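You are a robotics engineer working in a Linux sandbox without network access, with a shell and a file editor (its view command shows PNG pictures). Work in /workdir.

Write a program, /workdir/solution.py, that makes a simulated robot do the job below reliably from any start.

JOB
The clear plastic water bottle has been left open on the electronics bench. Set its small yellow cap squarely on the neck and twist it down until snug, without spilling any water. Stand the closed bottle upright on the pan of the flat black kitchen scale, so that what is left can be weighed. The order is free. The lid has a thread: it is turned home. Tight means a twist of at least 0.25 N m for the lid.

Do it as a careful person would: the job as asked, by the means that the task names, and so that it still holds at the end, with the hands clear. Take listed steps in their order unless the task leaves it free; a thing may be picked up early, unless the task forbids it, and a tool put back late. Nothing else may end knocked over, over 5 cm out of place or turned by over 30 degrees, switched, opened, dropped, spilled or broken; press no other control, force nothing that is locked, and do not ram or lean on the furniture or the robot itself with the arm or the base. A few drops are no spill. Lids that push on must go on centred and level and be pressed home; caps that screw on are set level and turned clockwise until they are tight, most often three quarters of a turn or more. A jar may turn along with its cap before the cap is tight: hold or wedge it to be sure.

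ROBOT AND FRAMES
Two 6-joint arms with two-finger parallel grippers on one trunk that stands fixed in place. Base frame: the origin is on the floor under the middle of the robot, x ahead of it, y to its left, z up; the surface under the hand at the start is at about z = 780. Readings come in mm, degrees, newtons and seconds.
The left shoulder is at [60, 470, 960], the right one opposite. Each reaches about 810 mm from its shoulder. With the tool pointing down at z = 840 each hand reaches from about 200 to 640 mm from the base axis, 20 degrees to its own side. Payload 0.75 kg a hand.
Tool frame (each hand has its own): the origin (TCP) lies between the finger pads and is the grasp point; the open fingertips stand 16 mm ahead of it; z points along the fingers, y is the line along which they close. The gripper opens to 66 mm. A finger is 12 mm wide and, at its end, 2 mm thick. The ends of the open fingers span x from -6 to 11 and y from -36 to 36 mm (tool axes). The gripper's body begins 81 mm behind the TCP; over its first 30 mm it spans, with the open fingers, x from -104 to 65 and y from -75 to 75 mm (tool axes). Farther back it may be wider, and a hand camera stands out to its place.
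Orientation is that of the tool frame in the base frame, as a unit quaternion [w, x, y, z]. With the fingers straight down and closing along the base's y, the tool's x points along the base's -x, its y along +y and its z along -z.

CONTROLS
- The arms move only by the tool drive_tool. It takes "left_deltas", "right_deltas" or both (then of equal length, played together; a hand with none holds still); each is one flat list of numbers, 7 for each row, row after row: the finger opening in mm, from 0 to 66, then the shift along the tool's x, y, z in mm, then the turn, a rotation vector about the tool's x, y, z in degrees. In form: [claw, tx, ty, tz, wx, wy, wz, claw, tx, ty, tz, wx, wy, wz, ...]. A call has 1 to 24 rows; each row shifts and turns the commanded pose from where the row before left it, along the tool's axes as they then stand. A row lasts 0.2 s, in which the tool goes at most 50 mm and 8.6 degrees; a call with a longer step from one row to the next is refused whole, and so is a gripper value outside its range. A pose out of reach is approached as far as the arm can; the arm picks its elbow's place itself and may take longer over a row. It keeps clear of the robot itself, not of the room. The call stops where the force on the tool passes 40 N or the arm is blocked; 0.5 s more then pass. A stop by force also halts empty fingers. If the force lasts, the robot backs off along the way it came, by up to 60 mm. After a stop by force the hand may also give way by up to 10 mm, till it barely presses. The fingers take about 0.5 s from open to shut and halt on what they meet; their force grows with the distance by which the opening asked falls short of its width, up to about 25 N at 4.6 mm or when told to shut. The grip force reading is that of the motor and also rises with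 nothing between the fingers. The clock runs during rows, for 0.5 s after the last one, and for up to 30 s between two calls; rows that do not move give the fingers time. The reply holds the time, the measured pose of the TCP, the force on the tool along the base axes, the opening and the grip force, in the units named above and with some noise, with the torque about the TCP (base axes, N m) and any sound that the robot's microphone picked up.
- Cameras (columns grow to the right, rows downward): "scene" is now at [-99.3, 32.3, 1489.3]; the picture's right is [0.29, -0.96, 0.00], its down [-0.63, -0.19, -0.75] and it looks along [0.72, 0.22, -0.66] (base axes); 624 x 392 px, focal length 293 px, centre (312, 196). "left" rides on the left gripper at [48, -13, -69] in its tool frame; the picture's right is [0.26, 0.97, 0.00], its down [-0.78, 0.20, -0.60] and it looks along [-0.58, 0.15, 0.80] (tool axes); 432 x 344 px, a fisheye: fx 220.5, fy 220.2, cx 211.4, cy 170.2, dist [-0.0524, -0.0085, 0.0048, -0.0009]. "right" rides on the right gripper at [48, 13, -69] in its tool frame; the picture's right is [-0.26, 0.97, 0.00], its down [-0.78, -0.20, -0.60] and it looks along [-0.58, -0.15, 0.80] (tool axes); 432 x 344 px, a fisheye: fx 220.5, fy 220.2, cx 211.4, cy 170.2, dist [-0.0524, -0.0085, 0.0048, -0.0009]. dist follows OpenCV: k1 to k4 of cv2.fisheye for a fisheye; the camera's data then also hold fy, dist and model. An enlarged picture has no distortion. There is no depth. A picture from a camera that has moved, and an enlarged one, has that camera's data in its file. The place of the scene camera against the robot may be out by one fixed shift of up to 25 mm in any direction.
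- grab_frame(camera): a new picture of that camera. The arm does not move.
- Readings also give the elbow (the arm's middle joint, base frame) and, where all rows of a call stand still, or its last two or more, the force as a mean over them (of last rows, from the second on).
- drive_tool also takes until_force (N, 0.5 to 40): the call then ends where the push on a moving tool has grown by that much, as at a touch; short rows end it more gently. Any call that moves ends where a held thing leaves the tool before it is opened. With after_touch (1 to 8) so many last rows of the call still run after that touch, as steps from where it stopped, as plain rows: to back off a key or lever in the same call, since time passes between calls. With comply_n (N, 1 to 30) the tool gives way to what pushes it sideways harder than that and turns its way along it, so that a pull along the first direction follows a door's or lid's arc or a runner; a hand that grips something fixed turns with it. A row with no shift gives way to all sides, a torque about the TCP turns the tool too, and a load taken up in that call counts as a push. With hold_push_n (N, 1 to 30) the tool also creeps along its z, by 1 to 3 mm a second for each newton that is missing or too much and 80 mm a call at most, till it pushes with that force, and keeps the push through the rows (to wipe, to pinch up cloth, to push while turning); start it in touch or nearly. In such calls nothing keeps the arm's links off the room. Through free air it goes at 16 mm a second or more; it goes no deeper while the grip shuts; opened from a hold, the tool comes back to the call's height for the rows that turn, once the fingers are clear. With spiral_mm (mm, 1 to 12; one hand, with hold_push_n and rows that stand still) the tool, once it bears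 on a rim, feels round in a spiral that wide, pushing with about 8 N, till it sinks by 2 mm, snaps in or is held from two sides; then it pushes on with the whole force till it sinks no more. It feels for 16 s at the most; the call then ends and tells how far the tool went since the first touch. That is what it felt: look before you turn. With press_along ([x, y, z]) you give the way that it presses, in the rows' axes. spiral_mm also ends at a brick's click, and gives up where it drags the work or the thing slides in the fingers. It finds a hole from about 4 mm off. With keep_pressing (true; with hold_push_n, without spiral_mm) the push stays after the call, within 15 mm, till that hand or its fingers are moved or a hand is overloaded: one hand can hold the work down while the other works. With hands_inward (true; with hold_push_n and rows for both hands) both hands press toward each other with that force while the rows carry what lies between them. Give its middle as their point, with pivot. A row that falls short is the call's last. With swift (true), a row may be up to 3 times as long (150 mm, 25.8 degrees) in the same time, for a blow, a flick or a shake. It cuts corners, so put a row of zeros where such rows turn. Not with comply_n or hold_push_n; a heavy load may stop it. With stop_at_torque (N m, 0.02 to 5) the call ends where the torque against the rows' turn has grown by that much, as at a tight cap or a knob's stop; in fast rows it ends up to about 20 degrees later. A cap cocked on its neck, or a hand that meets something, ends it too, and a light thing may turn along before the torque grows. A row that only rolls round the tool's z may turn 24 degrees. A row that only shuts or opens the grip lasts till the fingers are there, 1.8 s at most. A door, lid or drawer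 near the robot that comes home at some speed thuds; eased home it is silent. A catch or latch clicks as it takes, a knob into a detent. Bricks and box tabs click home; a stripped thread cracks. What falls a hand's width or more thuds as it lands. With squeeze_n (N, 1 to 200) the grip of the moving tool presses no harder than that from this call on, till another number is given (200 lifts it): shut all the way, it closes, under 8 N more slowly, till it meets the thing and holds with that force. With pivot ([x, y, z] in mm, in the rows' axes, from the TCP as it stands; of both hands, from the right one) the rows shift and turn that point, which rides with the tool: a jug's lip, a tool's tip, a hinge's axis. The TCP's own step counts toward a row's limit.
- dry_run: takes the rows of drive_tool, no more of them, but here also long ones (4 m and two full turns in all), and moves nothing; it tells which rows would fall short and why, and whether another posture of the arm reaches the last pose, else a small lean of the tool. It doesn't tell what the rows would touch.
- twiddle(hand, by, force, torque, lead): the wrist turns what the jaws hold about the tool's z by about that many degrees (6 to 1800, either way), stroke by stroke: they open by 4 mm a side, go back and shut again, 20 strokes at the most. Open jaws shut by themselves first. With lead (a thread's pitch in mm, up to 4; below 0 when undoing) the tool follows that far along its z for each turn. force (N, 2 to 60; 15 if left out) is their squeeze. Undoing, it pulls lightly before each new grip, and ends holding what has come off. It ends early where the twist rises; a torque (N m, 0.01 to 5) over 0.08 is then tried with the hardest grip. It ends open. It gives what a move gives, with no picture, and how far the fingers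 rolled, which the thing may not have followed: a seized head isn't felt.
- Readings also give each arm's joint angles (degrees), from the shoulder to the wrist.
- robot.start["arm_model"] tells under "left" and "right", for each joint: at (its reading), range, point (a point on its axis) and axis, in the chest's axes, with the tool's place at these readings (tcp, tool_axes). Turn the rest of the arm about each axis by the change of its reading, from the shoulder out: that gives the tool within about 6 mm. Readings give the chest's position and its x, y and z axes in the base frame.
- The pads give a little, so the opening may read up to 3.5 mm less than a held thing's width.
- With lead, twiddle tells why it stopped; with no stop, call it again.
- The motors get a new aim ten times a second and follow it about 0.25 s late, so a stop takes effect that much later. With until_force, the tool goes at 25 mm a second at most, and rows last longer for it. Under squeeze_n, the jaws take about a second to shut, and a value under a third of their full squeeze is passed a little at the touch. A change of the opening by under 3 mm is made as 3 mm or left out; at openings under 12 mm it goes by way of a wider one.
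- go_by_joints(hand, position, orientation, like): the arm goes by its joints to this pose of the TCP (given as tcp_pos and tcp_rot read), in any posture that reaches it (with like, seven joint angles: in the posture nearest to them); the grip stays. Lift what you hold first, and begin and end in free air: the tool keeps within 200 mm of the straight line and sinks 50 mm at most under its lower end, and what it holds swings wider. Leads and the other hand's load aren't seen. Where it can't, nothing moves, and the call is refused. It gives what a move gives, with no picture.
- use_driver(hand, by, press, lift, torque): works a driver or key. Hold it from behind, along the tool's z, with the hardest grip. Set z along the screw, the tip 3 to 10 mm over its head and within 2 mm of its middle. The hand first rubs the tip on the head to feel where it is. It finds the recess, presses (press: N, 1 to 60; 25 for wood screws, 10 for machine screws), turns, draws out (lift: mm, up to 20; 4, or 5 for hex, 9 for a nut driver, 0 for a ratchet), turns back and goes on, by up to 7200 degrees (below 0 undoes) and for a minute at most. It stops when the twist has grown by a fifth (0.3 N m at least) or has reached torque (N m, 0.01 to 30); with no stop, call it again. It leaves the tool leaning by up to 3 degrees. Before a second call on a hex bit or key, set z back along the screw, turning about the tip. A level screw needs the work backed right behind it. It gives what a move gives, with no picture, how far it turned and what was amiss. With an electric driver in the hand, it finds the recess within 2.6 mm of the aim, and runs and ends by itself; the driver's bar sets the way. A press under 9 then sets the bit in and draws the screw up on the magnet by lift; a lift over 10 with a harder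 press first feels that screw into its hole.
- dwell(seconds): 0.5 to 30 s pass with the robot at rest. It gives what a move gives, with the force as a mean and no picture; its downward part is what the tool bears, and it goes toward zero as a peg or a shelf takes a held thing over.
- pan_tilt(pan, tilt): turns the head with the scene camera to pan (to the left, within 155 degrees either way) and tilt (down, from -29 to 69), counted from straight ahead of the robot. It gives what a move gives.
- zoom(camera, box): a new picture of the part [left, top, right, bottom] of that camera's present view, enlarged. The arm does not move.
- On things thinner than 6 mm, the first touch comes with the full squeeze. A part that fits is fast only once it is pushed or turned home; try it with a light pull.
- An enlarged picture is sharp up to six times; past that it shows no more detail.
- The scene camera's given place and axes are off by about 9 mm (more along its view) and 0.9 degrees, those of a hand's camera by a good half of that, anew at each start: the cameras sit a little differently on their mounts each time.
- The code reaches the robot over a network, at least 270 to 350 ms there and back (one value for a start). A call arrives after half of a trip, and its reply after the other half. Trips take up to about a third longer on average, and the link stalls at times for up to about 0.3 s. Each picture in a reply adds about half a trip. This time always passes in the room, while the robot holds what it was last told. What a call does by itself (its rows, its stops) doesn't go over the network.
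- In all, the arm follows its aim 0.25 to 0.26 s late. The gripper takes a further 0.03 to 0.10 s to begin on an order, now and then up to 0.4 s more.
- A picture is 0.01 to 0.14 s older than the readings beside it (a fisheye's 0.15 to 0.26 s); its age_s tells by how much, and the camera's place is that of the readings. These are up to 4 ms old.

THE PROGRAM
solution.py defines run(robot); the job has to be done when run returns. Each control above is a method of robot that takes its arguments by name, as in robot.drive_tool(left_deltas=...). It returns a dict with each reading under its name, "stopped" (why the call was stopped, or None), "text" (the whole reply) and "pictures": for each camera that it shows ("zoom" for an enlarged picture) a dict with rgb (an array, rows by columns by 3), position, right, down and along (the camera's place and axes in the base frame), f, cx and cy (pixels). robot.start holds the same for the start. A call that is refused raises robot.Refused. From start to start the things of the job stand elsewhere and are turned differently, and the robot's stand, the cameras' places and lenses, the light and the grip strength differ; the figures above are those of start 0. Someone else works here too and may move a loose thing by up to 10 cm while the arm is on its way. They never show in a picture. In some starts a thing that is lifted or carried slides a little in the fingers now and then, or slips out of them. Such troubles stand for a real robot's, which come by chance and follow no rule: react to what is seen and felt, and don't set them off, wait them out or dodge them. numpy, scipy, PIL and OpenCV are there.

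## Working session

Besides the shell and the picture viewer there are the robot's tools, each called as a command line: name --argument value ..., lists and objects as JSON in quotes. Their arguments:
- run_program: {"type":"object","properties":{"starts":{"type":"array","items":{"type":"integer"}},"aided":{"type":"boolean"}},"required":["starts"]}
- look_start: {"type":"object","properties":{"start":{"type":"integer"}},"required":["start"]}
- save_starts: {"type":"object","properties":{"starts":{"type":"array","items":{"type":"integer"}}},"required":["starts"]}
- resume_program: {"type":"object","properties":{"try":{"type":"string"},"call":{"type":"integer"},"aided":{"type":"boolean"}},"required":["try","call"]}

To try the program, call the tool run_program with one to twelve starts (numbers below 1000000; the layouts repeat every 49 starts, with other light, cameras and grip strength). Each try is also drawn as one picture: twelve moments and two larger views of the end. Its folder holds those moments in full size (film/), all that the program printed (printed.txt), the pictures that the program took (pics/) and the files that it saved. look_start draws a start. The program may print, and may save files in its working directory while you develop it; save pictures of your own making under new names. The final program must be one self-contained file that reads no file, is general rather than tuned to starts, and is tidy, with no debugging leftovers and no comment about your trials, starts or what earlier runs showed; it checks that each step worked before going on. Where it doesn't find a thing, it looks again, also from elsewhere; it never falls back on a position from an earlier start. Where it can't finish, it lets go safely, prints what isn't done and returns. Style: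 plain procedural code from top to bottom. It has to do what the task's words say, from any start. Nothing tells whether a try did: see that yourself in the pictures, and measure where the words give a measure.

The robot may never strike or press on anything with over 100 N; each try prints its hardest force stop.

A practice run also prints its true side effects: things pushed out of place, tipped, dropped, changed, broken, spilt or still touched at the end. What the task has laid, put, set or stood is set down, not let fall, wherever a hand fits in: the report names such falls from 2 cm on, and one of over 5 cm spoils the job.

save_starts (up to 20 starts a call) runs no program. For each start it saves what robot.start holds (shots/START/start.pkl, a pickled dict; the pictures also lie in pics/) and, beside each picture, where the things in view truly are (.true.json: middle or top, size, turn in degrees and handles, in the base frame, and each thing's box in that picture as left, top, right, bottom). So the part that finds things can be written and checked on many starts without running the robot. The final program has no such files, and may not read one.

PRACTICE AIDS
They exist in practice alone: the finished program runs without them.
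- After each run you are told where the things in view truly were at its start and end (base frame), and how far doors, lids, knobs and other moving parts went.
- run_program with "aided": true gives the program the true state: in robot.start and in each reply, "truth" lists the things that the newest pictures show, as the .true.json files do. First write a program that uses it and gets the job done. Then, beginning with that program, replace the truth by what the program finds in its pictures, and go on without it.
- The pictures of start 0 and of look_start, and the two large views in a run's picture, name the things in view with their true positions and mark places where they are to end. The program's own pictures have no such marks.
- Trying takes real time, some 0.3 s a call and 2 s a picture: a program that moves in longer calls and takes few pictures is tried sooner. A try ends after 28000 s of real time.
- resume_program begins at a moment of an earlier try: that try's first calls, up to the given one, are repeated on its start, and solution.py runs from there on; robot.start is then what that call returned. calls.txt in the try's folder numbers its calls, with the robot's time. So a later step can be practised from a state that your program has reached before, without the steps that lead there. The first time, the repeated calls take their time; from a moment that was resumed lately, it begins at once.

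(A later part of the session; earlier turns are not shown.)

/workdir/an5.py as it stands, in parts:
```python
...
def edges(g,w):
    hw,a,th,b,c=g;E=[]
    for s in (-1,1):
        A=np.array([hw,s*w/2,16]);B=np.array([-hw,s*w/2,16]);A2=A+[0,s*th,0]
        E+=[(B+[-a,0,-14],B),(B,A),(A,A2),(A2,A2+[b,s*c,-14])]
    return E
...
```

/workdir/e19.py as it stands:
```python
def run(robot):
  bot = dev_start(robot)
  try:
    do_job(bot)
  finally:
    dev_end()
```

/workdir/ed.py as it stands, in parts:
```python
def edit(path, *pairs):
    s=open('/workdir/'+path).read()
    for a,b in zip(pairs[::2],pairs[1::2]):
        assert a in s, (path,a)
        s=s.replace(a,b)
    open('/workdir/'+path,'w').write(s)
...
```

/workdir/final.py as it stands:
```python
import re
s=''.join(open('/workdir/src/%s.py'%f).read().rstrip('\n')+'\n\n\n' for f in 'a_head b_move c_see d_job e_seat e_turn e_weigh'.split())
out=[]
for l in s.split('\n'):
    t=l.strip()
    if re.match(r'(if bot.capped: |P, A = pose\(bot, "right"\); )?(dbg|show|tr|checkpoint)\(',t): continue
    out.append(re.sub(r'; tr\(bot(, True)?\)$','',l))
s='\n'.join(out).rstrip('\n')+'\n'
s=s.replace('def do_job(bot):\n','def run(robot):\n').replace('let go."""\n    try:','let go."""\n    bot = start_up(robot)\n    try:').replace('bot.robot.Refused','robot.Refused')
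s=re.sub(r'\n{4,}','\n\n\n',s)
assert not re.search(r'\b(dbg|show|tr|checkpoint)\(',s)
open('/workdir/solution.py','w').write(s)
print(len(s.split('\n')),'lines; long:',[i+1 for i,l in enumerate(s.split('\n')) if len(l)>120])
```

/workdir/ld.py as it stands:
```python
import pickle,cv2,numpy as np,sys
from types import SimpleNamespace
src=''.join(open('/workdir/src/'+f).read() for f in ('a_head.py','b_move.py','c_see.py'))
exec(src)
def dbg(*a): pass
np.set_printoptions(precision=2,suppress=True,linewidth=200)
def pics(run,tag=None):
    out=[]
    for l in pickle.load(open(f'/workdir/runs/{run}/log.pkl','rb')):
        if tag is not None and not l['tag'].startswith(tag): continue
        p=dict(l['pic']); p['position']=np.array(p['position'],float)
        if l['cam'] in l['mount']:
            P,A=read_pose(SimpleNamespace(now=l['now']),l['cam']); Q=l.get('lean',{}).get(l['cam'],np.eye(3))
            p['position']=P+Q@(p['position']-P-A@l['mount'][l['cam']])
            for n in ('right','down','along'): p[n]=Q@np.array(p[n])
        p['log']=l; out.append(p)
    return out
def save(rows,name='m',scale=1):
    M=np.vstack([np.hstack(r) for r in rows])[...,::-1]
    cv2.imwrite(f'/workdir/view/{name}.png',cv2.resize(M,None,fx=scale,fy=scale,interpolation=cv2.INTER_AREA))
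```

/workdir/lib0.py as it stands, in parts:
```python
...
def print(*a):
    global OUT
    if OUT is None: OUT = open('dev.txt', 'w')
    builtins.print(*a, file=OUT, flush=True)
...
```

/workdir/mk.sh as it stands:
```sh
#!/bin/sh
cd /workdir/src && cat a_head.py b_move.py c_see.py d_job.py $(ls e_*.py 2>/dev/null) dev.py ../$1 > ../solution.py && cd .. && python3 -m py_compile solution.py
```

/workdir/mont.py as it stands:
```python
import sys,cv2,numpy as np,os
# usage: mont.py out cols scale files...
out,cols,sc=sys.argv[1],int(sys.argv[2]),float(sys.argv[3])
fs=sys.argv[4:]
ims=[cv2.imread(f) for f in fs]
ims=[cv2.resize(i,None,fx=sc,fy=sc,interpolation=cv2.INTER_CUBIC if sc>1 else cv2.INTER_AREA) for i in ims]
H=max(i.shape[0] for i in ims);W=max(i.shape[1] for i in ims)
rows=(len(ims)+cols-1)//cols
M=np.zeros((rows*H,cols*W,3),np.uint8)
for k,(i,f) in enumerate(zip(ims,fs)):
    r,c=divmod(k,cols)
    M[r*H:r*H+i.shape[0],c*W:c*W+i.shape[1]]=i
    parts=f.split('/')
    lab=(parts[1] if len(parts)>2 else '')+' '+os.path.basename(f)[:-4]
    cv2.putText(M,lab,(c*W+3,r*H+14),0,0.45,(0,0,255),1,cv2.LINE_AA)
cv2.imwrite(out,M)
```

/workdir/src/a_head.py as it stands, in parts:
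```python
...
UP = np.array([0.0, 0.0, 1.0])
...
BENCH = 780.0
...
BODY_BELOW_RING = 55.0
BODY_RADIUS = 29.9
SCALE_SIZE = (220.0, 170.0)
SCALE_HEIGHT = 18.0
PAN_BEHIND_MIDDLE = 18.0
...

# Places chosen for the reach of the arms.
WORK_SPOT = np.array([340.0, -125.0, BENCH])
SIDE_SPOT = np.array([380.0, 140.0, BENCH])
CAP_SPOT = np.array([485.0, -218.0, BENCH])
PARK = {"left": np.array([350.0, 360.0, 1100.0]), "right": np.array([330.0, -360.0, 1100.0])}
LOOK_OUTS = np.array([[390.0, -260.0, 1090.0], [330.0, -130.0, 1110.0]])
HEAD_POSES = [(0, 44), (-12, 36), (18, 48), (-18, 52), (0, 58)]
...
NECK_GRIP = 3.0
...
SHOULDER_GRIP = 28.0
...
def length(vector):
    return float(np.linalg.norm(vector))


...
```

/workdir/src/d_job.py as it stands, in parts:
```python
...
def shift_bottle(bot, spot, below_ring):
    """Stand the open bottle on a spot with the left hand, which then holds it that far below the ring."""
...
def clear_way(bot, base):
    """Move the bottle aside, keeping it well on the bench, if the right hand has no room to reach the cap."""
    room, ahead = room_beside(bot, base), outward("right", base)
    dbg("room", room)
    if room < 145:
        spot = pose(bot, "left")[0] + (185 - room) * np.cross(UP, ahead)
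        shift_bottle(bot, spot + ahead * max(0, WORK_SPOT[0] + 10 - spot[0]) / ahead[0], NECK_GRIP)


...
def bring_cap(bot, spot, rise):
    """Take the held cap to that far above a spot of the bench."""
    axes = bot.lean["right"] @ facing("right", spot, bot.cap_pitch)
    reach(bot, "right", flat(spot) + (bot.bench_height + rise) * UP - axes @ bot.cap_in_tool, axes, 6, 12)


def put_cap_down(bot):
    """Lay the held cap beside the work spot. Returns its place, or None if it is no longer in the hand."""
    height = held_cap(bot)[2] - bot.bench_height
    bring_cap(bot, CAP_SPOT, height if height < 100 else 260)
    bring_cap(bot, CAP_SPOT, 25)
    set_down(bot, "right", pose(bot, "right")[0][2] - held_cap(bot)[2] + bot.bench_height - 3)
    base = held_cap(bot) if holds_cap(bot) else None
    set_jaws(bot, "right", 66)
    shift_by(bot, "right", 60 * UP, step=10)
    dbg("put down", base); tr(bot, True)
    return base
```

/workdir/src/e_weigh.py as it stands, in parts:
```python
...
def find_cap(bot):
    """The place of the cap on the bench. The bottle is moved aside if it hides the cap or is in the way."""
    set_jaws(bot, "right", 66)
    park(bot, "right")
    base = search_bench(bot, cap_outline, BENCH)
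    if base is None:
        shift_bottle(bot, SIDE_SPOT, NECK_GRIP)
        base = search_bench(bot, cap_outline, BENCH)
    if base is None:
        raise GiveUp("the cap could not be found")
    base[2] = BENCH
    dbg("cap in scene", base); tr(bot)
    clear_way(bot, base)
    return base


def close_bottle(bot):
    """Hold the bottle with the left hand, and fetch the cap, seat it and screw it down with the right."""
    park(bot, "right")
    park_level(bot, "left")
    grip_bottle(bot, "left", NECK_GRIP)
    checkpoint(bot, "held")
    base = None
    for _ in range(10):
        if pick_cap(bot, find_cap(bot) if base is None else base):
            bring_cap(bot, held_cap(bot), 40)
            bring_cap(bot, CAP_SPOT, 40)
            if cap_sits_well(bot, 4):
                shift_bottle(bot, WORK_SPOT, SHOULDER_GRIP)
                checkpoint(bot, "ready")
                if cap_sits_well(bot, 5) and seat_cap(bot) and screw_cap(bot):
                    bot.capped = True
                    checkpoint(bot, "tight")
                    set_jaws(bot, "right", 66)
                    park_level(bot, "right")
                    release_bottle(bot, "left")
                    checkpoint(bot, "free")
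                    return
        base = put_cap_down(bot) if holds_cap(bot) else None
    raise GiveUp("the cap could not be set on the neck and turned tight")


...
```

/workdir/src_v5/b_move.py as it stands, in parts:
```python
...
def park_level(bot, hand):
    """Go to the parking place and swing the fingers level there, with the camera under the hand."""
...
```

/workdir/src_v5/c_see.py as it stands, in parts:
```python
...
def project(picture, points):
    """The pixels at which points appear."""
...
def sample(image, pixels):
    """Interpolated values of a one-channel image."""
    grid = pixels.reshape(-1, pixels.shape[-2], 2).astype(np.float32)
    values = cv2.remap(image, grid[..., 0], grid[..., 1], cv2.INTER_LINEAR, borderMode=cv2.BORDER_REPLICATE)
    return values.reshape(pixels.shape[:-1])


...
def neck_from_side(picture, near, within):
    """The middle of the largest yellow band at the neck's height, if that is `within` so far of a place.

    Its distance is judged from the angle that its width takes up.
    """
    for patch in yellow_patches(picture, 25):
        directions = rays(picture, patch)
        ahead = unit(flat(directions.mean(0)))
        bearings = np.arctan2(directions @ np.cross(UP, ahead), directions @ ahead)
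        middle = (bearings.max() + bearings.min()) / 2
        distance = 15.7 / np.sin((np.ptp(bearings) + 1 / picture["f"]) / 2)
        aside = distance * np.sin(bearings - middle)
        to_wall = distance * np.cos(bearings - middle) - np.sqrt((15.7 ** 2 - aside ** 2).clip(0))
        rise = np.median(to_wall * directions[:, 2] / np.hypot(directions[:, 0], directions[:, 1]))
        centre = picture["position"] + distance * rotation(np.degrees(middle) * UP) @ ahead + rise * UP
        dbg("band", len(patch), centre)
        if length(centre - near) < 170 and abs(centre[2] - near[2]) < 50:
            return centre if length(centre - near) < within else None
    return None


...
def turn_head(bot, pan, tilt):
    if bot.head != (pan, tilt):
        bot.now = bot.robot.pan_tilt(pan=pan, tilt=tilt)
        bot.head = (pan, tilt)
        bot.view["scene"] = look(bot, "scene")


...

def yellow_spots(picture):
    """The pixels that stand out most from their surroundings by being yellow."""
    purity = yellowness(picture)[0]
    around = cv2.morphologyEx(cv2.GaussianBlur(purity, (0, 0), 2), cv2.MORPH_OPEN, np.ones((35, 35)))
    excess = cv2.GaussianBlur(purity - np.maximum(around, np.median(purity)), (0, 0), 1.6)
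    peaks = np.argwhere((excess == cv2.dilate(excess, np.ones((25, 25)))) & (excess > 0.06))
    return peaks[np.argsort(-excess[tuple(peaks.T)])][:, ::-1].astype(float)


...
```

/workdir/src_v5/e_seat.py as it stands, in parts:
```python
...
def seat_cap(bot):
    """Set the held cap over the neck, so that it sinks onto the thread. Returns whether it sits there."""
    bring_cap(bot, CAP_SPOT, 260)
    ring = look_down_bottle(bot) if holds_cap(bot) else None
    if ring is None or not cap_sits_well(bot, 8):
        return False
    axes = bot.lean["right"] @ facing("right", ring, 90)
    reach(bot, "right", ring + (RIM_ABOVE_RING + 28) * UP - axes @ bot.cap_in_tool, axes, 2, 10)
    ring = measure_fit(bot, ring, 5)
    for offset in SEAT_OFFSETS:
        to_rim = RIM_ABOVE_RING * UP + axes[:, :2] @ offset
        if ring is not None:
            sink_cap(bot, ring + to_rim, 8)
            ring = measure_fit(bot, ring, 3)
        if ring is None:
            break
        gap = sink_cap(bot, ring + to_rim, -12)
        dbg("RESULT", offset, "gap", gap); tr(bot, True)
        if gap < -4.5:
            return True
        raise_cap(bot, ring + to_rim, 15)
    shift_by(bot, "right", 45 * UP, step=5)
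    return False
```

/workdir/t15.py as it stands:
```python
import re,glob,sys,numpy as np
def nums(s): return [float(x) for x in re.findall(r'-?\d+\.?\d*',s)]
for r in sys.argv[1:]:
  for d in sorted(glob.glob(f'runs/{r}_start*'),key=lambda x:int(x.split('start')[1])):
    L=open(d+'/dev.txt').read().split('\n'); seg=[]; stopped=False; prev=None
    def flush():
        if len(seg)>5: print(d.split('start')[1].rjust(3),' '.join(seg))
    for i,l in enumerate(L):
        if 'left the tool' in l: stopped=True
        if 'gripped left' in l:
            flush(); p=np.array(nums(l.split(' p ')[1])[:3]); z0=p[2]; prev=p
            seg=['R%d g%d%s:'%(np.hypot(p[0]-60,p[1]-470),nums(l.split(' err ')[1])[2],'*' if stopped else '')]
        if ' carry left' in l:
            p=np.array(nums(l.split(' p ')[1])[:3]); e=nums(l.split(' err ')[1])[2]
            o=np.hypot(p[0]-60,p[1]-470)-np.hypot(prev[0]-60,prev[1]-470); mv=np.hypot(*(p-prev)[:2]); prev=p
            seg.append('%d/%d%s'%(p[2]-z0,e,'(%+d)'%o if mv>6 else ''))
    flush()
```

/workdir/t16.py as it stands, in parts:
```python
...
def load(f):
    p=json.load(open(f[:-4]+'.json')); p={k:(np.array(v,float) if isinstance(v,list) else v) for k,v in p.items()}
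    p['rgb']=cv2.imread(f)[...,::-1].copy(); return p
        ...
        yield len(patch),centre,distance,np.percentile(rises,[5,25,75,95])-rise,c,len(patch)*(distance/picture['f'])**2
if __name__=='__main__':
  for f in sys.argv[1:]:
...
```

```bash
cd /workdir && cat > t20.py <<'E'
import glob,os,sys
exec(open('t16.py').read().split("if __name__")[0])
def edge(picture,start,way):
    steps = np.arange(0, 300, 3.0)
    lanes = start + steps[:, None] * way + np.arange(-70, 71, 10)[:, None, None] * np.cross(UP, way)
    grey = np.median(sample(picture["rgb"].astype(np.float32).mean(2), project(picture, lanes)), axis=0)
    r=grey/np.median(grey[:15])
    dark = np.append(r < 0.65, True); k=dark.argmax()
    return start + 3.0*k*way, r[:max(k-3,1)].min(), r[min(k+3,99)]
seen=set(); out=[]
for d in sorted(glob.glob('runs/0[3-5]*_start*')):
    s=int(d.split('start')[1])
    fs=sorted(glob.glob(d+'/pics/00[1-9]_scene.png'))
    if s in seen or not fs: continue
    seen.add(s); p=load(fs[0])
    a=edge(p,np.array([430,-110,780.]),np.array([-1.,0,0])); b=edge(p,np.array([430,-110,780.]),np.array([0,-1.,0]))
    out.append((s,a[0][0],a[1],a[2],b[0][1],b[1],b[2]))
for o in sorted(out): print('%d front %.0f (%.2f %.2f) right %.0f (%.2f %.2f)'%o,end=' | ')
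E
python3 t20.py
```

```text
0 front 226 (0.93 0.52) right -317 (0.97 0.31) | 1 front 217 (0.92 0.50) right -293 (0.96 0.32) | 2 front 223 (0.92 0.54) right -350 (0.98 0.29) | 3 front 244 (0.95 0.53) right -362 (0.97 0.30) | 4 front 223 (0.94 0.58) right -341 (0.98 0.28) | 5 front 235 (0.94 0.53) right -320 (0.98 0.31) | 6 front 253 (0.95 0.55) right -317 (0.97 0.29) | 7 front 229 (0.94 0.51) right -266 (0.98 0.47) | 8 front 235 (0.94 0.57) right -311 (0.88 0.29) | 9 front 253 (0.93 0.53) right -311 (0.97 0.28) | 10 front 235 (0.95 0.52) right -290 (0.96 0.36) | 11 front 241 (0.94 0.51) right -311 (0.96 0.29) | 12 front 238 (0.94 0.53) right -368 (0.95 0.29) | 13 front 223 (0.95 0.53) right -317 (0.98 0.34) | 14 front 220 (0.95 0.56) right -251 (0.97 0.51) | 15 front 220 (0.93 0.50) right -353 (0.96 0.32) | 16 front 244 (0.93 0.50) right -374 (0.97 0.30) | 17 front 229 (0.94 0.59) right -317 (0.99 0.31) | 18 front 235 (0.95 0.52) right -326 (0.99 0.35) | 19 front 235 (0.94 0.52) right -239 (0.97 0.50) | 20 front 238 (0.93 0.57) right -272 (0.96 0.33) | 21 front 217 (0.93 0.55) right -317 (0.97 0.32) | 22 front 244 (0.94 0.52) right -368 (0.95 0.26) | 23 front 244 (0.94 0.52) right -266 (0.96 0.49) | 24 front 229 (0.94 0.55) right -251 (0.96 0.47) | 25 front 241 (0.94 0.52) right -248 (0.97 0.50) | 26 front 235 (0.95 0.55) right -263 (0.97 0.42) | 27 front 244 (0.94 0.54) right -302 (0.97 0.33) | 28 front 250 (0.93 0.52) right -254 (0.96 0.46) | 29 front 235 (0.95 0.54) right -254 (0.97 0.48) | 30 front 244 (0.93 0.52) right -257 (0.96 0.44) | 31 front 226 (0.92 0.50) right -293 (0.97 0.37) | 32 front 232 (0.94 0.50) right -374 (0.91 0.30) | 33 front 223 (0.94 0.57) right -275 (0.97 0.33) | 34 front 250 (0.93 0.49) right -365 (0.98 0.30) | 35 front 235 (0.94 0.56) right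 -377 (0.96 0.29) | 36 front 238 (0.93 0.52) right -344 (0.98 0.31) | 37 front 241 (0.93 0.51) right -311 (0.97 0.33) | 38 front 232 (0.94 0.51) right -299 (0.97 0.33) | 39 front 226 (0.94 0.54) right -314 (0.98 0.32) | 40 front 232 (0.93 0.53) right -290 (0.88 0.33) | 41 front 244 (0.94 0.51) right -302 (0.97 0.32) | 42 front 217 (0.83 0.65) right -320 (0.95 0.41) | 43 front 229 (0.90 0.50) right -362 (0.97 0.27) | 44 front 229 (0.93 0.52) right -356 (0.99 0.29) | 45 front 220 (0.93 0.51) right -290 (0.96 0.29) | 46 front 205 (0.91 0.51) right -317 (0.99 0.36) | 47 front 223 (0.94 0.57) right -251 (0.98 0.49) | 48 front 295 (0.92 0.52) right -347 (0.97 0.24) | 49 front 244 (0.94 0.53) right -320 (0.98 0.31) | 50 front 223 (0.93 0.49) right -314 (0.90 0.33) | 61 front 217 (0.93 0.52) right -359 (0.97 0.29) | 62 front 238 (0.94 0.51) right -326 (0.97 0.28) | 63 front 232 (0.95 0.52) right -263 (0.95 0.48) | 64 front 235 (0.95 0.55) right -362 (0.98 0.30) | 65 front 226 (0.95 0.56) right -359 (0.98 0.30) | 66 front 232 (0.94 0.60) right -284 (0.96 0.34) | 67 front 229 (0.92 0.52) right -314 (0.97 0.34) | 68 front 238 (0.95 0.53) right -269 (0.96 0.46) | 69 front 235 (0.94 0.55) right -299 (0.95 0.31) | 70 front 247 (0.91 0.52) right -332 (0.99 0.31) | 100 front 214 (0.92 0.54) right -374 (0.95 0.30) | 107 front 259 (0.91 0.53) right -299 (0.96 0.35) | 114 front 226 (0.93 0.47) right -368 (0.97 0.26) | 121 front 238 (0.95 0.54) right -254 (0.96 0.50) | 125 front 211 (0.94 0.54) right -317 (0.99 0.35) | 129 front 220 (0.92 0.53) right -314 (0.79 0.31) | 133 front 229 (0.95 0.57) right -359 (0.98 0.30) | 137 front 226 (0.94 0.46) right -317 (0.97 0.31) | 151 front 244 (0.94 0.50) right -377 (0.97 0.30) | 166 front 244 (0.94 0.53) right -248 (0.96 0.50) | 178 front 253 (0.94 0.51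) right -299 (0.97 0.35) | 183 front 223 (0.93 0.56) right -365 (0.97 0.27) | 314159 front 244 (0.92 0.57) right -308 (0.96 0.30) | 500123 front 226 (0.94 0.54) right -251 (0.98 0.50) | 777777 front 238 (0.94 0.50) right -329 (0.99 0.32) | 
```

```bash
cd /workdir && python3 - <<'E'
exec(open('ed.py').read())
edit('src/a_head.py',
'''# Places chosen for the reach of the arms.
WORK_SPOT = np.array([340.0, -125.0, BENCH])
SIDE_SPOT = np.array([380.0, 140.0, BENCH])
CAP_SPOT = np.array([485.0, -218.0, BENCH])
''','''# Places chosen for the reach of the arms; the bottle and the cap are put aside by these shifts from the work spot.
WORK_SPOT = np.array([340.0, -125.0, BENCH])
BOTTLE_ASIDE = np.array([40.0, 265.0, 0.0])
CAP_ASIDE = np.array([145.0, -93.0, 0.0])
''',
'''BODY_RADIUS = 29.9
''','''BODY_RADIUS = 29.9
NECK_HEIGHTS = (165.0, 275.0)   # where a hand sees the ring or the cap above the bench, allowing for its lean
''')
edit('src/c_see.py',
'''        if length(centre - near) < 170 and abs(centre[2] - near[2]) < 50:''',
'''        if length(centre - near) < 170 and NECK_HEIGHTS[0] < centre[2] - BENCH < NECK_HEIGHTS[1]:''',
'''def yellow_spots(picture):''',
'''def bench_edge(bot, way):
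    """Where the light top of the bench ends, going along a level direction from beyond the work spot."""
    picture, start = bot.view["scene"], WORK_SPOT + [90, 15, 0]
    path = start + np.arange(0, 300, 3.0)[:, None] * way
    lanes = path + np.arange(-70, 71, 10)[:, None, None] * np.cross(UP, way)
    grey = np.median(sample(picture["rgb"].astype(np.float32).mean(2), project(picture, lanes)), axis=0)
    dark = grey < 0.7 * np.median(grey[:15])
    return path[dark.argmax() if dark.any() else -1]


def choose_spots(bot):
    """Choose where the bottle is closed and where the cap may be laid, both clear of the bench's edges."""
    turn_head(bot, *HEAD_POSES[0])
    front, right = (bench_edge(bot, way) for way in -np.eye(3)[:2])
    bot.work_spot = WORK_SPOT + np.clip(front[0] + 75 - WORK_SPOT[0], 0, 80) * np.array([1, -1, 0])
    bot.cap_spot = np.maximum(bot.work_spot + CAP_ASIDE, [0, right[1] + 25, 0])
    dbg("spots", front, right, bot.work_spot, bot.cap_spot)


def yellow_spots(picture):''')
edit('src/d_job.py',
'max(0, WORK_SPOT[0] + 10 - spot[0])','max(0, bot.work_spot[0] + 10 - spot[0])',
'bring_cap(bot, CAP_SPOT, height if height < 100 else 260)','bring_cap(bot, bot.cap_spot, height if height < 100 else 260)',
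'bring_cap(bot, CAP_SPOT, 25)','bring_cap(bot, bot.cap_spot, 25)')
edit('src/e_seat.py','bring_cap(bot, CAP_SPOT, 260)','bring_cap(bot, bot.work_spot + CAP_ASIDE, 260)')
edit('src/e_weigh.py',
'shift_bottle(bot, SIDE_SPOT, NECK_GRIP)','shift_bottle(bot, bot.work_spot + BOTTLE_ASIDE, NECK_GRIP)',
'bring_cap(bot, CAP_SPOT, 40)','bring_cap(bot, bot.work_spot + CAP_ASIDE, 40)',
'shift_bottle(bot, WORK_SPOT, SHOULDER_GRIP)','shift_bottle(bot, bot.work_spot, SHOULDER_GRIP)',
'''    park_level(bot, "left")
    grip_bottle''','''    park_level(bot, "left")
    choose_spots(bot)
    grip_bottle''') if 'SIDE_SPOT' in open('src/e_weigh.py').read() else None
E
grep -n "_SPOT" src/*.py
```

```text
src/a_head.py:50:WORK_SPOT = np.array([340.0, -125.0, BENCH])
src/c_see.py:309:    picture, start = bot.view["scene"], WORK_SPOT + [90, 15, 0]
src/c_see.py:321:    bot.work_spot = WORK_SPOT + np.clip(front[0] + 75 - WORK_SPOT[0], 0, 80) * np.array([1, -1, 0])
```

```bash
cd /workdir && ./mk.sh e19.py && grep -n "choose_spots\|BOTTLE_ASIDE\|CAP_ASIDE" solution.py
```

```text
51:BOTTLE_ASIDE = np.array([40.0, 265.0, 0.0])
52:CAP_ASIDE = np.array([145.0, -93.0, 0.0])
550:def choose_spots(bot):
555:    bot.cap_spot = np.maximum(bot.work_spot + CAP_ASIDE, [0, right[1] + 25, 0])
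1029:    bring_cap(bot, bot.work_spot + CAP_ASIDE, 260)
1162:        shift_bottle(bot, bot.work_spot + BOTTLE_ASIDE, NECK_GRIP)
1176:    choose_spots(bot)
1183:            bring_cap(bot, bot.work_spot + CAP_ASIDE, 40)
```

run_program --starts '[43,92,97,146,195,244,1001,1002,1003,1004,1005,1006]' --aided true

```text
start 43: the program ran to its end; ended at 593 s after 442 calls; force stops 0; side effects: none; picture: runs/053_start43/film.png
truly, at the start (base frame, mm): water bottle middle [439.0, -10.0, 886.0], turned -50.0 degrees; kitchen scale pan top [675.0, -190.0, 798.0], turned -90.0 degrees; lid middle [450.0, -150.0, 786.0], turned -90.0 degrees
truly, at the end (base frame, mm): water bottle middle [685.0, -203.0, 904.0], turned -104.0 degrees; kitchen scale pan top [675.0, -190.0, 798.0], turned -90.0 degrees; propeller tray middle [577.0, 450.0, 789.0], turned -90.0 degrees; lid middle [685.0, -203.0, 1008.0], turned -43.0 degrees; kitchen scale tare button middle [571.0, -245.0, 799.0], slid to -0.0 (shut 0.0, open 2.0); throttle stick middle [641.0, 132.0, 840.0], turned to -0.0 degrees (shut 0.0, open 48.0)
truly, parts that move: kitchen scale tare button slides from 0 (shut) to 2 (open) mm: -0 at the start, -0 to -0 on the way, -0 at the end; throttle stick turns from 0 (shut) to 48 (open) degrees: -0 at the start, -0 to -0 on the way, -0 at the end; pitch stick turns from 0 (shut) to 24 (open) degrees: -0 at the start, -0 to -0 on the way, -0 at the end; radio power key slides from 0 (shut) to 2 (open) mm: -0 at the start, -0 to -0 on the way, -0 at the end; arming switch turns from 0 (shut) to 40 (open) degrees: -0 at the start, -0 to -0 on the way, -0 at the end; flux remover spray trigger turns from 0 (shut) to 20 (open) degrees: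 -0 at the start, -0 to -0 on the way, -0 at the end
Done: the cap is tight and the bottle stands on the pan.

start 92: the program ran to its end; ended at 532 s after 408 calls; force stops 0; side effects: none; picture: runs/053_start92/film.png
truly, at the start (base frame, mm): water bottle middle [439.0, -10.0, 886.0], turned -50.0 degrees; kitchen scale pan top [675.0, -190.0, 798.0], turned -90.0 degrees; lid middle [450.0, -150.0, 786.0], turned -90.0 degrees
truly, at the end (base frame, mm): water bottle middle [671.0, -199.0, 904.0], turned -87.0 degrees; kitchen scale pan top [675.0, -190.0, 798.0], turned -90.0 degrees; propeller tray middle [577.0, 450.0, 789.0], turned -90.0 degrees; lid middle [671.0, -199.0, 1008.0], turned -10.0 degrees; kitchen scale tare button middle [571.0, -245.0, 799.0], slid to -0.0 (shut 0.0, open 2.0); throttle stick middle [641.0, 132.0, 840.0], turned to -0.0 degrees (shut 0.0, open 48.0)
truly, parts that move: kitchen scale tare button slides from 0 (shut) to 2 (open) mm: -0 at the start, -0 to -0 on the way, -0 at the end; throttle stick turns from 0 (shut) to 48 (open) degrees: -0 at the start, -0 to -0 on the way, -0 at the end; pitch stick turns from 0 (shut) to 24 (open) degrees: -0 at the start, -0 to -0 on the way, -0 at the end; radio power key slides from 0 (shut) to 2 (open) mm: -0 at the start, -0 to -0 on the way, -0 at the end; arming switch turns from 0 (shut) to 40 (open) degrees: -0 at the start, -0 to -0 on the way, -0 at the end; flux remover spray trigger turns from 0 (shut) to 20 (open) degrees: -0 at the start, -0 to -0 on the way, -0 at the end
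Done: the cap is tight and the bottle stands on the pan.

start 97: the program ran to its end; ended at 543 s after 405 calls; force stops 0; side effects: none; picture: runs/053_start97/film.png
truly, at the start (base frame, mm): water bottle middle [463.0, -10.0, 886.0], turned -101.0 degrees; kitchen scale pan top [725.0, -190.0, 798.0], turned -90.0 degrees; lid middle [500.0, -150.0, 786.0], turned -90.0 degrees
truly, at the end (base frame, mm): water bottle middle [727.0, -203.0, 904.0], turned -140.0 degrees; kitchen scale pan top [725.0, -190.0, 798.0], turned -90.0 degrees; kitchen scale tare button middle [621.0, -245.0, 799.0], slid to -0.0 (shut 0.0, open 2.0); propeller tray middle [627.0, 450.0, 789.0], turned -90.0 degrees; lid middle [727.0, -203.0, 1008.0], turned -5.0 degrees
truly, parts that move: kitchen scale tare button slides from 0 (shut) to 2 (open) mm: -0 at the start, -0 to -0 on the way, -0 at the end; pitch stick turns from 0 (shut) to 24 (open) degrees: -0 at the start, -0 to -0 on the way, -0 at the end; arming switch turns from 0 (shut) to 40 (open) degrees: -0 at the start, -0 to -0 on the way, -0 at the end; radio power key slides from 0 (shut) to 2 (open) mm: -0 at the start, -0 to -0 on the way, -0 at the end; throttle stick turns from 0 (shut) to 48 (open) degrees: -0 at the start, -0 to -0 on the way, -0 at the end; flux remover spray trigger turns from 0 (shut) to 20 (open) degrees: -0 at the start, -0 to -0 on the way, -0 at the end
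Done: the cap is tight and the bottle stands on the pan.

start 146: the program ran to its end; ended at 524 s after 404 calls; force stops 0; side effects: none; picture: runs/053_start146/film.png
truly, at the start (base frame, mm): water bottle middle [463.0, -10.0, 886.0], turned -101.0 degrees; kitchen scale pan top [725.0, -190.0, 798.0], turned -90.0 degrees; lid middle [500.0, -150.0, 786.0], turned -90.0 degrees
truly, at the end (base frame, mm): water bottle middle [714.0, -191.0, 904.0], turned -138.0 degrees; kitchen scale pan top [725.0, -190.0, 798.0], turned -90.0 degrees; lid middle [714.0, -191.0, 1008.0], turned -9.0 degrees; propeller tray middle [627.0, 450.0, 789.0], turned -90.0 degrees; kitchen scale tare button middle [621.0, -245.0, 799.0], slid to -0.0 (shut 0.0, open 2.0)
truly, parts that move: kitchen scale tare button slides from 0 (shut) to 2 (open) mm: -0 at the start, -0 to -0 on the way, -0 at the end; throttle stick turns from 0 (shut) to 48 (open) degrees: -0 at the start, -0 to -0 on the way, -0 at the end; pitch stick turns from 0 (shut) to 24 (open) degrees: -0 at the start, -0 to -0 on the way, -0 at the end; radio power key slides from 0 (shut) to 2 (open) mm: -0 at the start, -0 to -0 on the way, -0 at the end; arming switch turns from 0 (shut) to 40 (open) degrees: -0 at the start, -0 to -0 on the way, -0 at the end; flux remover spray trigger turns from 0 (shut) to 20 (open) degrees: -0 at the start, -0 to -0 on the way, -0 at the end
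Done: the cap is tight and the bottle stands on the pan.

start 195: the program ran to its end; ended at 629 s after 471 calls; force stops 0; side effects: none; picture: runs/053_start195/film.png
truly, at the start (base frame, mm): water bottle middle [463.0, -10.0, 886.0], turned -101.0 degrees; kitchen scale pan top [725.0, -190.0, 798.0], turned -90.0 degrees; lid middle [500.0, -150.0, 786.0], turned -90.0 degrees
truly, at the end (base frame, mm): water bottle middle [725.0, -195.0, 904.0], turned -144.0 degrees; kitchen scale pan top [725.0, -190.0, 798.0], turned -90.0 degrees; propeller tray middle [627.0, 450.0, 789.0], turned -90.0 degrees; kitchen scale tare button middle [621.0, -245.0, 799.0], slid to -0.0 (shut 0.0, open 2.0); lid middle [725.0, -195.0, 1008.0], turned -18.0 degrees
truly, parts that move: kitchen scale tare button slides from 0 (shut) to 2 (open) mm: -0 at the start, -0 to -0 on the way, -0 at the end; throttle stick turns from 0 (shut) to 48 (open) degrees: -0 at the start, -0 to -0 on the way, -0 at the end; pitch stick turns from 0 (shut) to 24 (open) degrees: -0 at the start, -0 to -0 on the way, -0 at the end; radio power key slides from 0 (shut) to 2 (open) mm: -0 at the start, -0 to -0 on the way, -0 at the end; arming switch turns from 0 (shut) to 40 (open) degrees: -0 at the start, -0 to -0 on the way, -0 at the end; flux remover spray trigger turns from 0 (shut) to 20 (open) degrees: -0 at the start, -0 to -0 on the way, -0 at the end
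Done: the cap is tight and the bottle stands on the pan.

start 244: the program ran to its end; ended at 519 s after 405 calls; force stops 0; side effects: none; picture: runs/053_start244/film.png
truly, at the start (base frame, mm): water bottle middle [463.0, -10.0, 886.0], turned -101.0 degrees; kitchen scale pan top [725.0, -190.0, 798.0], turned -90.0 degrees; lid middle [500.0, -150.0, 786.0], turned -90.0 degrees
truly, at the end (base frame, mm): water bottle middle [739.0, -202.0, 904.0], turned -140.0 degrees; kitchen scale pan top [725.0, -190.0, 798.0], turned -90.0 degrees; propeller tray middle [627.0, 450.0, 789.0], turned -90.0 degrees; kitchen scale tare button middle [621.0, -245.0, 799.0], slid to -0.0 (shut 0.0, open 2.0); lid middle [739.0, -202.0, 1008.0], turned -5.0 degrees
truly, parts that move: kitchen scale tare button slides from 0 (shut) to 2 (open) mm: -0 at the start, -0 to -0 on the way, -0 at the end; pitch stick turns from 0 (shut) to 24 (open) degrees: -0 at the start, -0 to -0 on the way, -0 at the end; radio power key slides from 0 (shut) to 2 (open) mm: -0 at the start, -0 to -0 on the way, -0 at the end; throttle stick turns from 0 (shut) to 48 (open) degrees: -0 at the start, -0 to -0 on the way, -0 at the end; arming switch turns from 0 (shut) to 40 (open) degrees: -0 at the start, -0 to -0 on the way, -0 at the end; flux remover spray trigger turns from 0 (shut) to 20 (open) degrees: -0 at the start, -0 to -0 on the way, -0 at the end
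Done: the cap is tight and the bottle stands on the pan.

start 1001: the program ran to its end; ended at 495 s after 388 calls; force stops 0; side effects: none; picture: runs/053_start1001/film.png
truly, at the start (base frame, mm): water bottle middle [452.0, 47.0, 886.0], turned -153.0 degrees; kitchen scale pan top [675.0, -140.0, 798.0], turned -90.0 degrees; lid middle [450.0, -100.0, 786.0], turned -90.0 degrees
truly, at the end (base frame, mm): water bottle middle [675.0, -131.0, 904.0], turned 163.0 degrees; kitchen scale pan top [675.0, -140.0, 798.0], turned -90.0 degrees; propeller tray middle [577.0, 500.0, 789.0], turned -90.0 degrees; kitchen scale tare button middle [571.0, -195.0, 799.0], slid to -0.0 (shut 0.0, open 2.0); lid middle [675.0, -131.0, 1008.0], turned -15.0 degrees; throttle stick middle [641.0, 182.0, 840.0], turned to -0.0 degrees (shut 0.0, open 48.0)
truly, parts that move: kitchen scale tare button slides from 0 (shut) to 2 (open) mm: -0 at the start, -0 to -0 on the way, -0 at the end; throttle stick turns from 0 (shut) to 48 (open) degrees: -0 at the start, -0 to -0 on the way, -0 at the end; pitch stick turns from 0 (shut) to 24 (open) degrees: -0 at the start, -0 to -0 on the way, -0 at the end; arming switch turns from 0 (shut) to 40 (open) degrees: -0 at the start, -0 to -0 on the way, -0 at the end; flux remover spray trigger turns from 0 (shut) to 20 (open) degrees: -0 at the start, -0 to -0 on the way, -0 at the end; radio power key slides from 0 (shut) to 2 (open) mm: -0 at the start, -0 to -0 on the way, -0 at the end
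Done: the cap is tight and the bottle stands on the pan.

start 1002: the program ran to its end; ended at 540 s after 400 calls; force stops 0; side effects: none; picture: runs/053_start1002/film.png
truly, at the start (base frame, mm): water bottle middle [452.0, 22.0, 886.0], turned 113.0 degrees; kitchen scale pan top [675.0, -190.0, 798.0], turned -90.0 degrees; lid middle [450.0, -150.0, 786.0], turned -90.0 degrees
truly, at the end (base frame, mm): water bottle middle [679.0, -188.0, 904.0], turned 83.0 degrees; kitchen scale pan top [675.0, -190.0, 798.0], turned -90.0 degrees; propeller tray middle [577.0, 450.0, 789.0], turned -90.0 degrees; lid middle [679.0, -188.0, 1008.0], turned 0.0 degrees; kitchen scale tare button middle [571.0, -245.0, 799.0], slid to -0.0 (shut 0.0, open 2.0); throttle stick middle [641.0, 132.0, 840.0], turned to -0.0 degrees (shut 0.0, open 48.0)
truly, parts that move: kitchen scale tare button slides from 0 (shut) to 2 (open) mm: -0 at the start, -0 to -0 on the way, -0 at the end; throttle stick turns from 0 (shut) to 48 (open) degrees: -0 at the start, -0 to -0 on the way, -0 at the end; pitch stick turns from 0 (shut) to 24 (open) degrees: -0 at the start, -0 to -0 on the way, -0 at the end; radio power key slides from 0 (shut) to 2 (open) mm: -0 at the start, -0 to -0 on the way, -0 at the end; arming switch turns from 0 (shut) to 40 (open) degrees: -0 at the start, -0 to -0 on the way, -0 at the end; flux remover spray trigger turns from 0 (shut) to 20 (open) degrees: -0 at the start, -0 to -0 on the way, -0 at the end
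Done: the cap is tight and the bottle stands on the pan.

start 1003: the program ran to its end; ended at 570 s after 439 calls; force stops 0; side effects: none; picture: runs/053_start1003/film.png
truly, at the start (base frame, mm): water bottle middle [494.0, 186.0, 886.0], turned 138.0 degrees; kitchen scale pan top [675.0, -90.0, 798.0], turned -90.0 degrees; lid middle [450.0, -50.0, 786.0], turned -90.0 degrees; radio transmitter middle [649.0, 190.0, 800.0], turned -90.0 degrees
truly, at the end (base frame, mm): water bottle middle [669.0, -82.0, 904.0], turned 84.0 degrees; kitchen scale pan top [675.0, -90.0, 798.0], turned -90.0 degrees; throttle stick middle [641.0, 232.0, 840.0], turned to -0.0 degrees (shut 0.0, open 48.0); propeller tray middle [577.0, 550.0, 789.0], turned -90.0 degrees; kitchen scale tare button middle [571.0, -145.0, 799.0], slid to -0.0 (shut 0.0, open 2.0); arming switch middle [676.0, 251.0, 832.0], turned to -0.0 degrees (shut 0.0, open 40.0); lid middle [669.0, -82.0, 1008.0], turned -14.0 degrees; radio power key middle [649.0, 190.0, 820.0], slid to -0.0 (shut 0.0, open 2.0)
truly, parts that move: kitchen scale tare button slides from 0 (shut) to 2 (open) mm: -0 at the start, -0 to -0 on the way, -0 at the end; throttle stick turns from 0 (shut) to 48 (open) degrees: -0 at the start, -0 to -0 on the way, -0 at the end; radio power key slides from 0 (shut) to 2 (open) mm: -0 at the start, -0 to -0 on the way, -0 at the end; pitch stick turns from 0 (shut) to 24 (open) degrees: -0 at the start, -0 to -0 on the way, -0 at the end; arming switch turns from 0 (shut) to 40 (open) degrees: -0 at the start, -0 to -0 on the way, -0 at the end; flux remover spray trigger turns from 0 (shut) to 20 (open) degrees: -0 at the start, -0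 to -0 on the way, -0 at the end
Done: the cap is tight and the bottle stands on the pan.

start 1004: the program ran to its end; ended at 563 s after 397 calls; force stops 0; side effects: none; picture: runs/053_start1004/film.png
truly, at the start (base frame, mm): water bottle middle [497.0, 53.0, 886.0], turned -121.0 degrees; kitchen scale pan top [675.0, -90.0, 798.0], turned -90.0 degrees; lid middle [450.0, -50.0, 786.0], turned -90.0 degrees
truly, at the end (base frame, mm): water bottle middle [670.0, -77.0, 904.0], turned -162.0 degrees; kitchen scale pan top [675.0, -90.0, 798.0], turned -90.0 degrees; throttle stick middle [641.0, 232.0, 840.0], turned to -0.0 degrees (shut 0.0, open 48.0); kitchen scale tare button middle [571.0, -145.0, 799.0], slid to -0.0 (shut 0.0, open 2.0); arming switch middle [676.0, 251.0, 832.0], turned to -0.0 degrees (shut 0.0, open 40.0); propeller tray middle [577.0, 550.0, 789.0], turned -90.0 degrees
truly, parts that move: throttle stick turns from 0 (shut) to 48 (open) degrees: -0 at the start, -0 to -0 on the way, -0 at the end; kitchen scale tare button slides from 0 (shut) to 2 (open) mm: -0 at the start, -0 to -0 on the way, -0 at the end; arming switch turns from 0 (shut) to 40 (open) degrees: -0 at the start, -0 to -0 on the way, -0 at the end; pitch stick turns from 0 (shut) to 24 (open) degrees: -0 at the start, -0 to -0 on the way, -0 at the end; radio power key slides from 0 (shut) to 2 (open) mm: -0 at the start, -0 to -0 on the way, -0 at the end; flux remover spray trigger turns from 0 (shut) to 20 (open) degrees: -0 at the start, -0 to -0 on the way, -0 at the end
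Done: the cap is tight and the bottle stands on the pan.

start 1005: the program ran to its end; ended at 580 s after 441 calls; force stops 0; side effects: none; picture: runs/053_start1005/film.png
truly, at the start (base frame, mm): water bottle middle [447.0, 30.0, 886.0], turned -103.0 degrees; kitchen scale pan top [675.0, -90.0, 798.0], turned -90.0 degrees; lid middle [450.0, -50.0, 786.0], turned -90.0 degrees
truly, at the end (base frame, mm): water bottle middle [694.0, -93.0, 904.0], turned -133.0 degrees; kitchen scale pan top [675.0, -90.0, 798.0], turned -90.0 degrees; throttle stick middle [641.0, 232.0, 840.0], turned to -0.0 degrees (shut 0.0, open 48.0); arming switch middle [676.0, 251.0, 832.0], turned to -0.0 degrees (shut 0.0, open 40.0); kitchen scale tare button middle [571.0, -145.0, 799.0], slid to -0.0 (shut 0.0, open 2.0); propeller tray middle [577.0, 550.0, 789.0], turned -90.0 degrees; radio power key middle [649.0, 190.0, 820.0], slid to -0.0 (shut 0.0, open 2.0); radio transmitter middle [649.0, 190.0, 800.0], turned -90.0 degrees; pitch stick middle [649.0, 148.0, 842.0], turned to -0.0 degrees (shut 0.0, open 24.0)
truly, parts that move: throttle stick turns from 0 (shut) to 48 (open) degrees: -0 at the start, -0 to -0 on the way, -0 at the end; kitchen scale tare button slides from 0 (shut) to 2 (open) mm: -0 at the start, -0 to -0 on the way, -0 at the end; radio power key slides from 0 (shut) to 2 (open) mm: -0 at the start, -0 to -0 on the way, -0 at the end; pitch stick turns from 0 (shut) to 24 (open) degrees: -0 at the start, -0 to -0 on the way, -0 at the end; arming switch turns from 0 (shut) to 40 (open) degrees: -0 at the start, -0 to -0 on the way, -0 at the end; flux remover spray trigger turns from 0 (shut) to 20 (open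) degrees: -0 at the start, -0 to -0 on the way, -0 at the end
Done: the cap is tight and the bottle stands on the pan.

start 1006: the program ran to its end; ended at 549 s after 423 calls; force stops 0; side effects: none; picture: runs/053_start1006/film.png
truly, at the start (base frame, mm): water bottle middle [361.0, 63.0, 886.0], turned 133.0 degrees; kitchen scale pan top [675.0, -90.0, 798.0], turned -90.0 degrees; lid middle [450.0, -50.0, 786.0], turned -90.0 degrees
truly, at the end (base frame, mm): water bottle middle [684.0, -77.0, 904.0], turned 107.0 degrees; kitchen scale pan top [675.0, -90.0, 798.0], turned -90.0 degrees; throttle stick middle [641.0, 232.0, 840.0], turned to -0.0 degrees (shut 0.0, open 48.0); propeller tray middle [577.0, 550.0, 789.0], turned -90.0 degrees; arming switch middle [676.0, 251.0, 832.0], turned to -0.0 degrees (shut 0.0, open 40.0); kitchen scale tare button middle [571.0, -145.0, 799.0], slid to -0.0 (shut 0.0, open 2.0); radio power key middle [649.0, 190.0, 820.0], slid to -0.0 (shut 0.0, open 2.0); radio transmitter middle [649.0, 190.0, 800.0], turned -90.0 degrees; pitch stick middle [649.0, 148.0, 842.0], turned to -0.0 degrees (shut 0.0, open 24.0)
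truly, parts that move: throttle stick turns from 0 (shut) to 48 (open) degrees: -0 at the start, -0 to -0 on the way, -0 at the end; arming switch turns from 0 (shut) to 40 (open) degrees: -0 at the start, -0 to -0 on the way, -0 at the end; radio power key slides from 0 (shut) to 2 (open) mm: -0 at the start, -0 to -0 on the way, -0 at the end; kitchen scale tare button slides from 0 (shut) to 2 (open) mm: -0 at the start, -0 to -0 on the way, -0 at the end; pitch stick turns from 0 (shut) to 24 (open) degrees: -0 at the start, -0 to -0 on the way, -0 at the end; flux remover spray trigger turns from 0 (shut) to 20 (open) degrees: -0 at the start, -0 to -0 on the way, -0 at the end
Done: the cap is tight and the bottle stands on the pan.
```

```bash
cd /workdir && python3 ev.py 053 | cut -c1-330; grep -h spots runs/053_start{97,146,195,244,1004}/dev.txt; for s in 97 146 195 244; do grep -A1 RESULT runs/053_start$s/dev.txt | tail -1; done; python3 t15.py 053 | grep -E "^ ?(97|146|195|244)"; python3 mont.py view/m.png 2 1 runs/053_start1004/film/11* runs/053_start1005/film/11* runs/053_start1006/film/11* runs/052_start47/film/11*
```

```text
start43 L23.2@23 c8 L23.6@77 R30.4@101 c10 L34.6@154 gap-3.4 gap-7.3 T305.0:0.47 R29.5@363 c15 off [17.09 -9.64 0. ]
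start92 L22.9@25 c7 L23.0@73 R30.6@95 c10 L34.2@145 gap-8.7 T272.0:0.45 R28.6@320 c17 off [-0.36 -7.19 0. ]
start97 L22.8@19 c7 L22.4@68 R30.4@91 c12 L35.7@144 gap-6.8 T272.0:0.46 R28.3@319 c17 off [ 9.13 -13.98 0. ]
start146 L22.3@27 c6 L23.0@74 R30.6@97 c13 L34.9@158 gap-6.5 T268.0:0.46 R28.6@313 c18 off [-1.63 -4.64 0. ]
start195 L22.3@23 c7 L22.3@71 R30.6@99 c12 L36.0@153 gap-7.0 T296.0:0.53 R29.9@318 c16 off [ 24.72 -25.74 0. ] R28.1@415 c7 off [11.34 -5.59 0. ]
start244 L23.0@24 c8 L22.6@72 R30.4@96 c11 L35.5@154 gap-6.6 T267.0:0.53 R27.3@319 c17 off [19.96 -7.7 0. ]
start1001 L22.4@23 c9 L22.9@73 R30.3@96 c13 L34.3@154 gap-7.1 T276.0:0.49 R28.3@306 c16 off [4.2 4.48 0. ]
start1002 L22.9@20 c7 L22.3@67 R30.7@94 c11 L36.0@147 gap-7.7 T264.0:0.48 R28.1@321 c15 off [8.94 1.53 0. ]
start1003 L23.1@23 c7 L22.8@69 R30.3@99 c16 L36.4@165 gap-8.0 T271.0:0.49 R26.9@353 c17 off [-1.03 11.15 0. ]
start1004 L22.4@22 c9 L22.8@70 R30.7@95 c14 L36.6@154 gap-6.8 T285.0:0.45 R28.4@319 c15 off [ 1.16 14.77 0. ]
start1005 L22.1@24 c10 L22.6@81 R30.7@105 c13 L35.4@164 gap0.4 gap-6.5 T272.0:0.45 R30.7@362 c15 off [25.65 -4.14 0. ]
start1006 L22.4@21 c6 L22.4@65 R30.6@97 c12 L35.0@152 gap-7.5 T272.0:0.49 R26.5@340 c16 off [16.49 10.11 0. ]
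   9.9 #5 spots [ 265. -110.  780.] [ 430. -356.  780.] [ 340. -125.  780.] [ 485. -218.  780.]
   9.5 #5 spots [ 307. -110.  780.] [ 430. -341.  780.] [ 382. -167.  780.] [ 527. -260.  780.]
   9.6 #5 spots [ 313. -110.  780.] [ 430. -368.  780.] [ 388. -173.  780.] [ 533. -266.  780.]
   9.3 #5 spots [ 283. -110.  780.] [ 430. -338.  780.] [ 358. -143.  780.] [ 503. -236.  780.]
  10.0 #5 spots [ 232. -110.  780.] [ 430. -254.  780.] [ 340. -125.  780.] [ 485. -218.  780.]
 250.9 #185       truth  B [335.0, -130.0, 887.0] -113.0 1 [780.0, 994.0]  L [333.0, -130.0, 993.0] -73.0 1
 264.2 #203       truth  B [375.0, -174.0, 887.0] -114.0 1 [780.0, 994.0]  L [374.0, -173.0, 993.0] -84.0 1
 272.5 #201       truth  B [381.0, -180.0, 887.0] -113.0 1 [780.0, 994.0]  L [380.0, -179.0, 993.0] -82.0 1
 261.0 #203       truth  B [350.0, -144.0, 887.0] -114.0 1 [780.0, 994.0]  L [349.0, -143.0, 993.0] -76.0 1
 97 R633 g-10: 0/-21 0/-32 1/-41 5/-41 7/-42 13/-38(-26) 13/-35(-28)
 97 R588 g-7: 0/-18 0/-29 1/-39 5/-40 8/-42 11/-18(+4) 11/-18(+8) 11/-17(+10) 10/-18(+10) 10/-18(+11) 11/-18(+12) 9/-20(+10)
146 R633 g-9: 0/-21 0/-32 0/-43 5/-39(-25) 10/-36(-27) 11/-36(-7)
146 R583 g-10: 0/-21 0/-32 0/-42 5/-39 9/-41 9/-19(+11) 11/-19(+15) 10/-19(+16) 9/-21(+18) 9/-22(+18) 8/-23(+17) 9/-24(+20) 10/-24(+11)
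195 R633 g-9: 0/-20 0/-31 0/-42 5/-39 5/-44 11/-39(-25) 14/-35(-20)
195 R594 g-8: 0/-19 0/-31 0/-41 7/-38 10/-19(+11) 11/-19(+15) 9/-21(+15) 9/-21(+17) 10/-21(+17) 9/-23(+19) 9/-24(+18) 9/-25(+10)
244 R632 g-9: 0/-20 0/-31 0/-42 4/-40 5/-43 10/-40(-26) 15/-35(-26) 11/-35(-7)
244 R582 g-9: 0/-20 0/-32 4/-38 8/-41 12/-17(+9) 10/-18(+10) 8/-20(+12) 11/-19(+14) 10/-19(+15) 8/-21(+16) 8/-23(+15)
```

View /workdir/view/m.png

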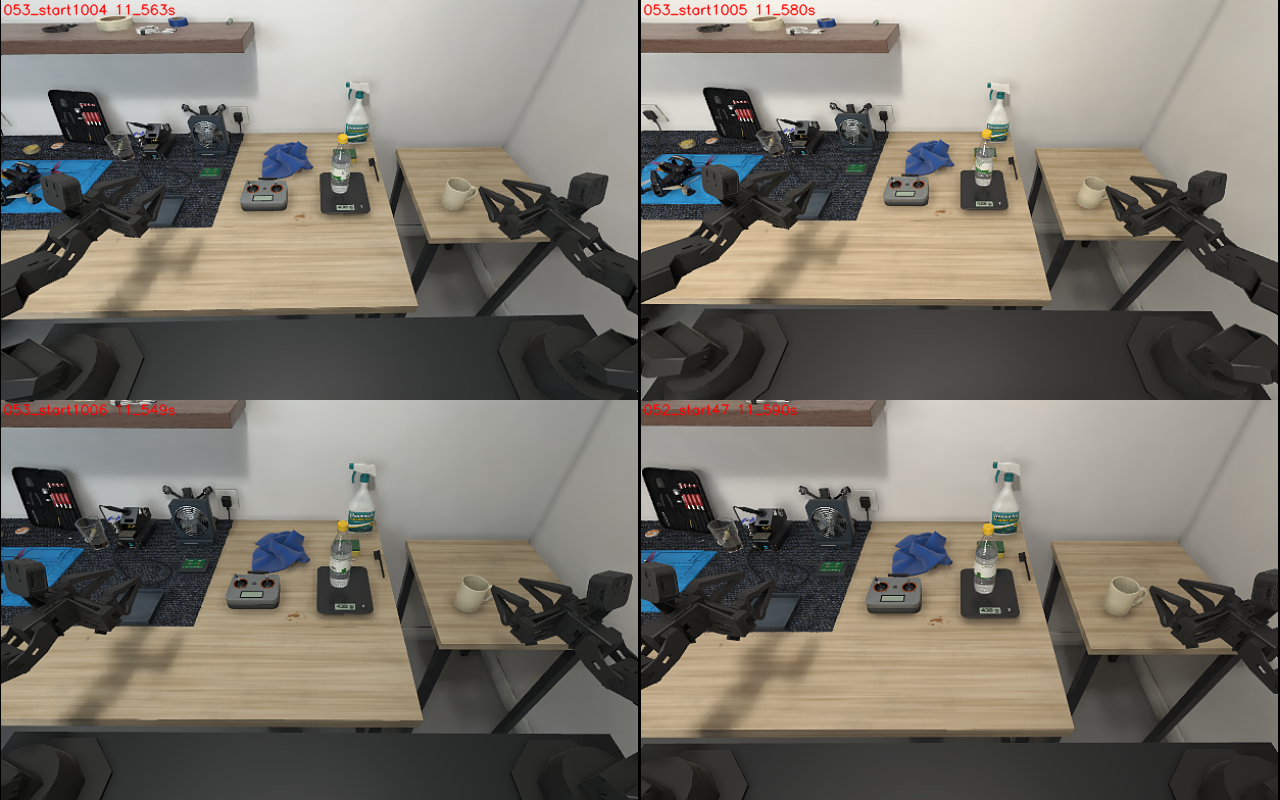

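```bash
cd /workdir && python3 final.py && python3 -m py_compile solution.py && cp solution.py final_v3.py
```

```text
1246 lines; long: []
```

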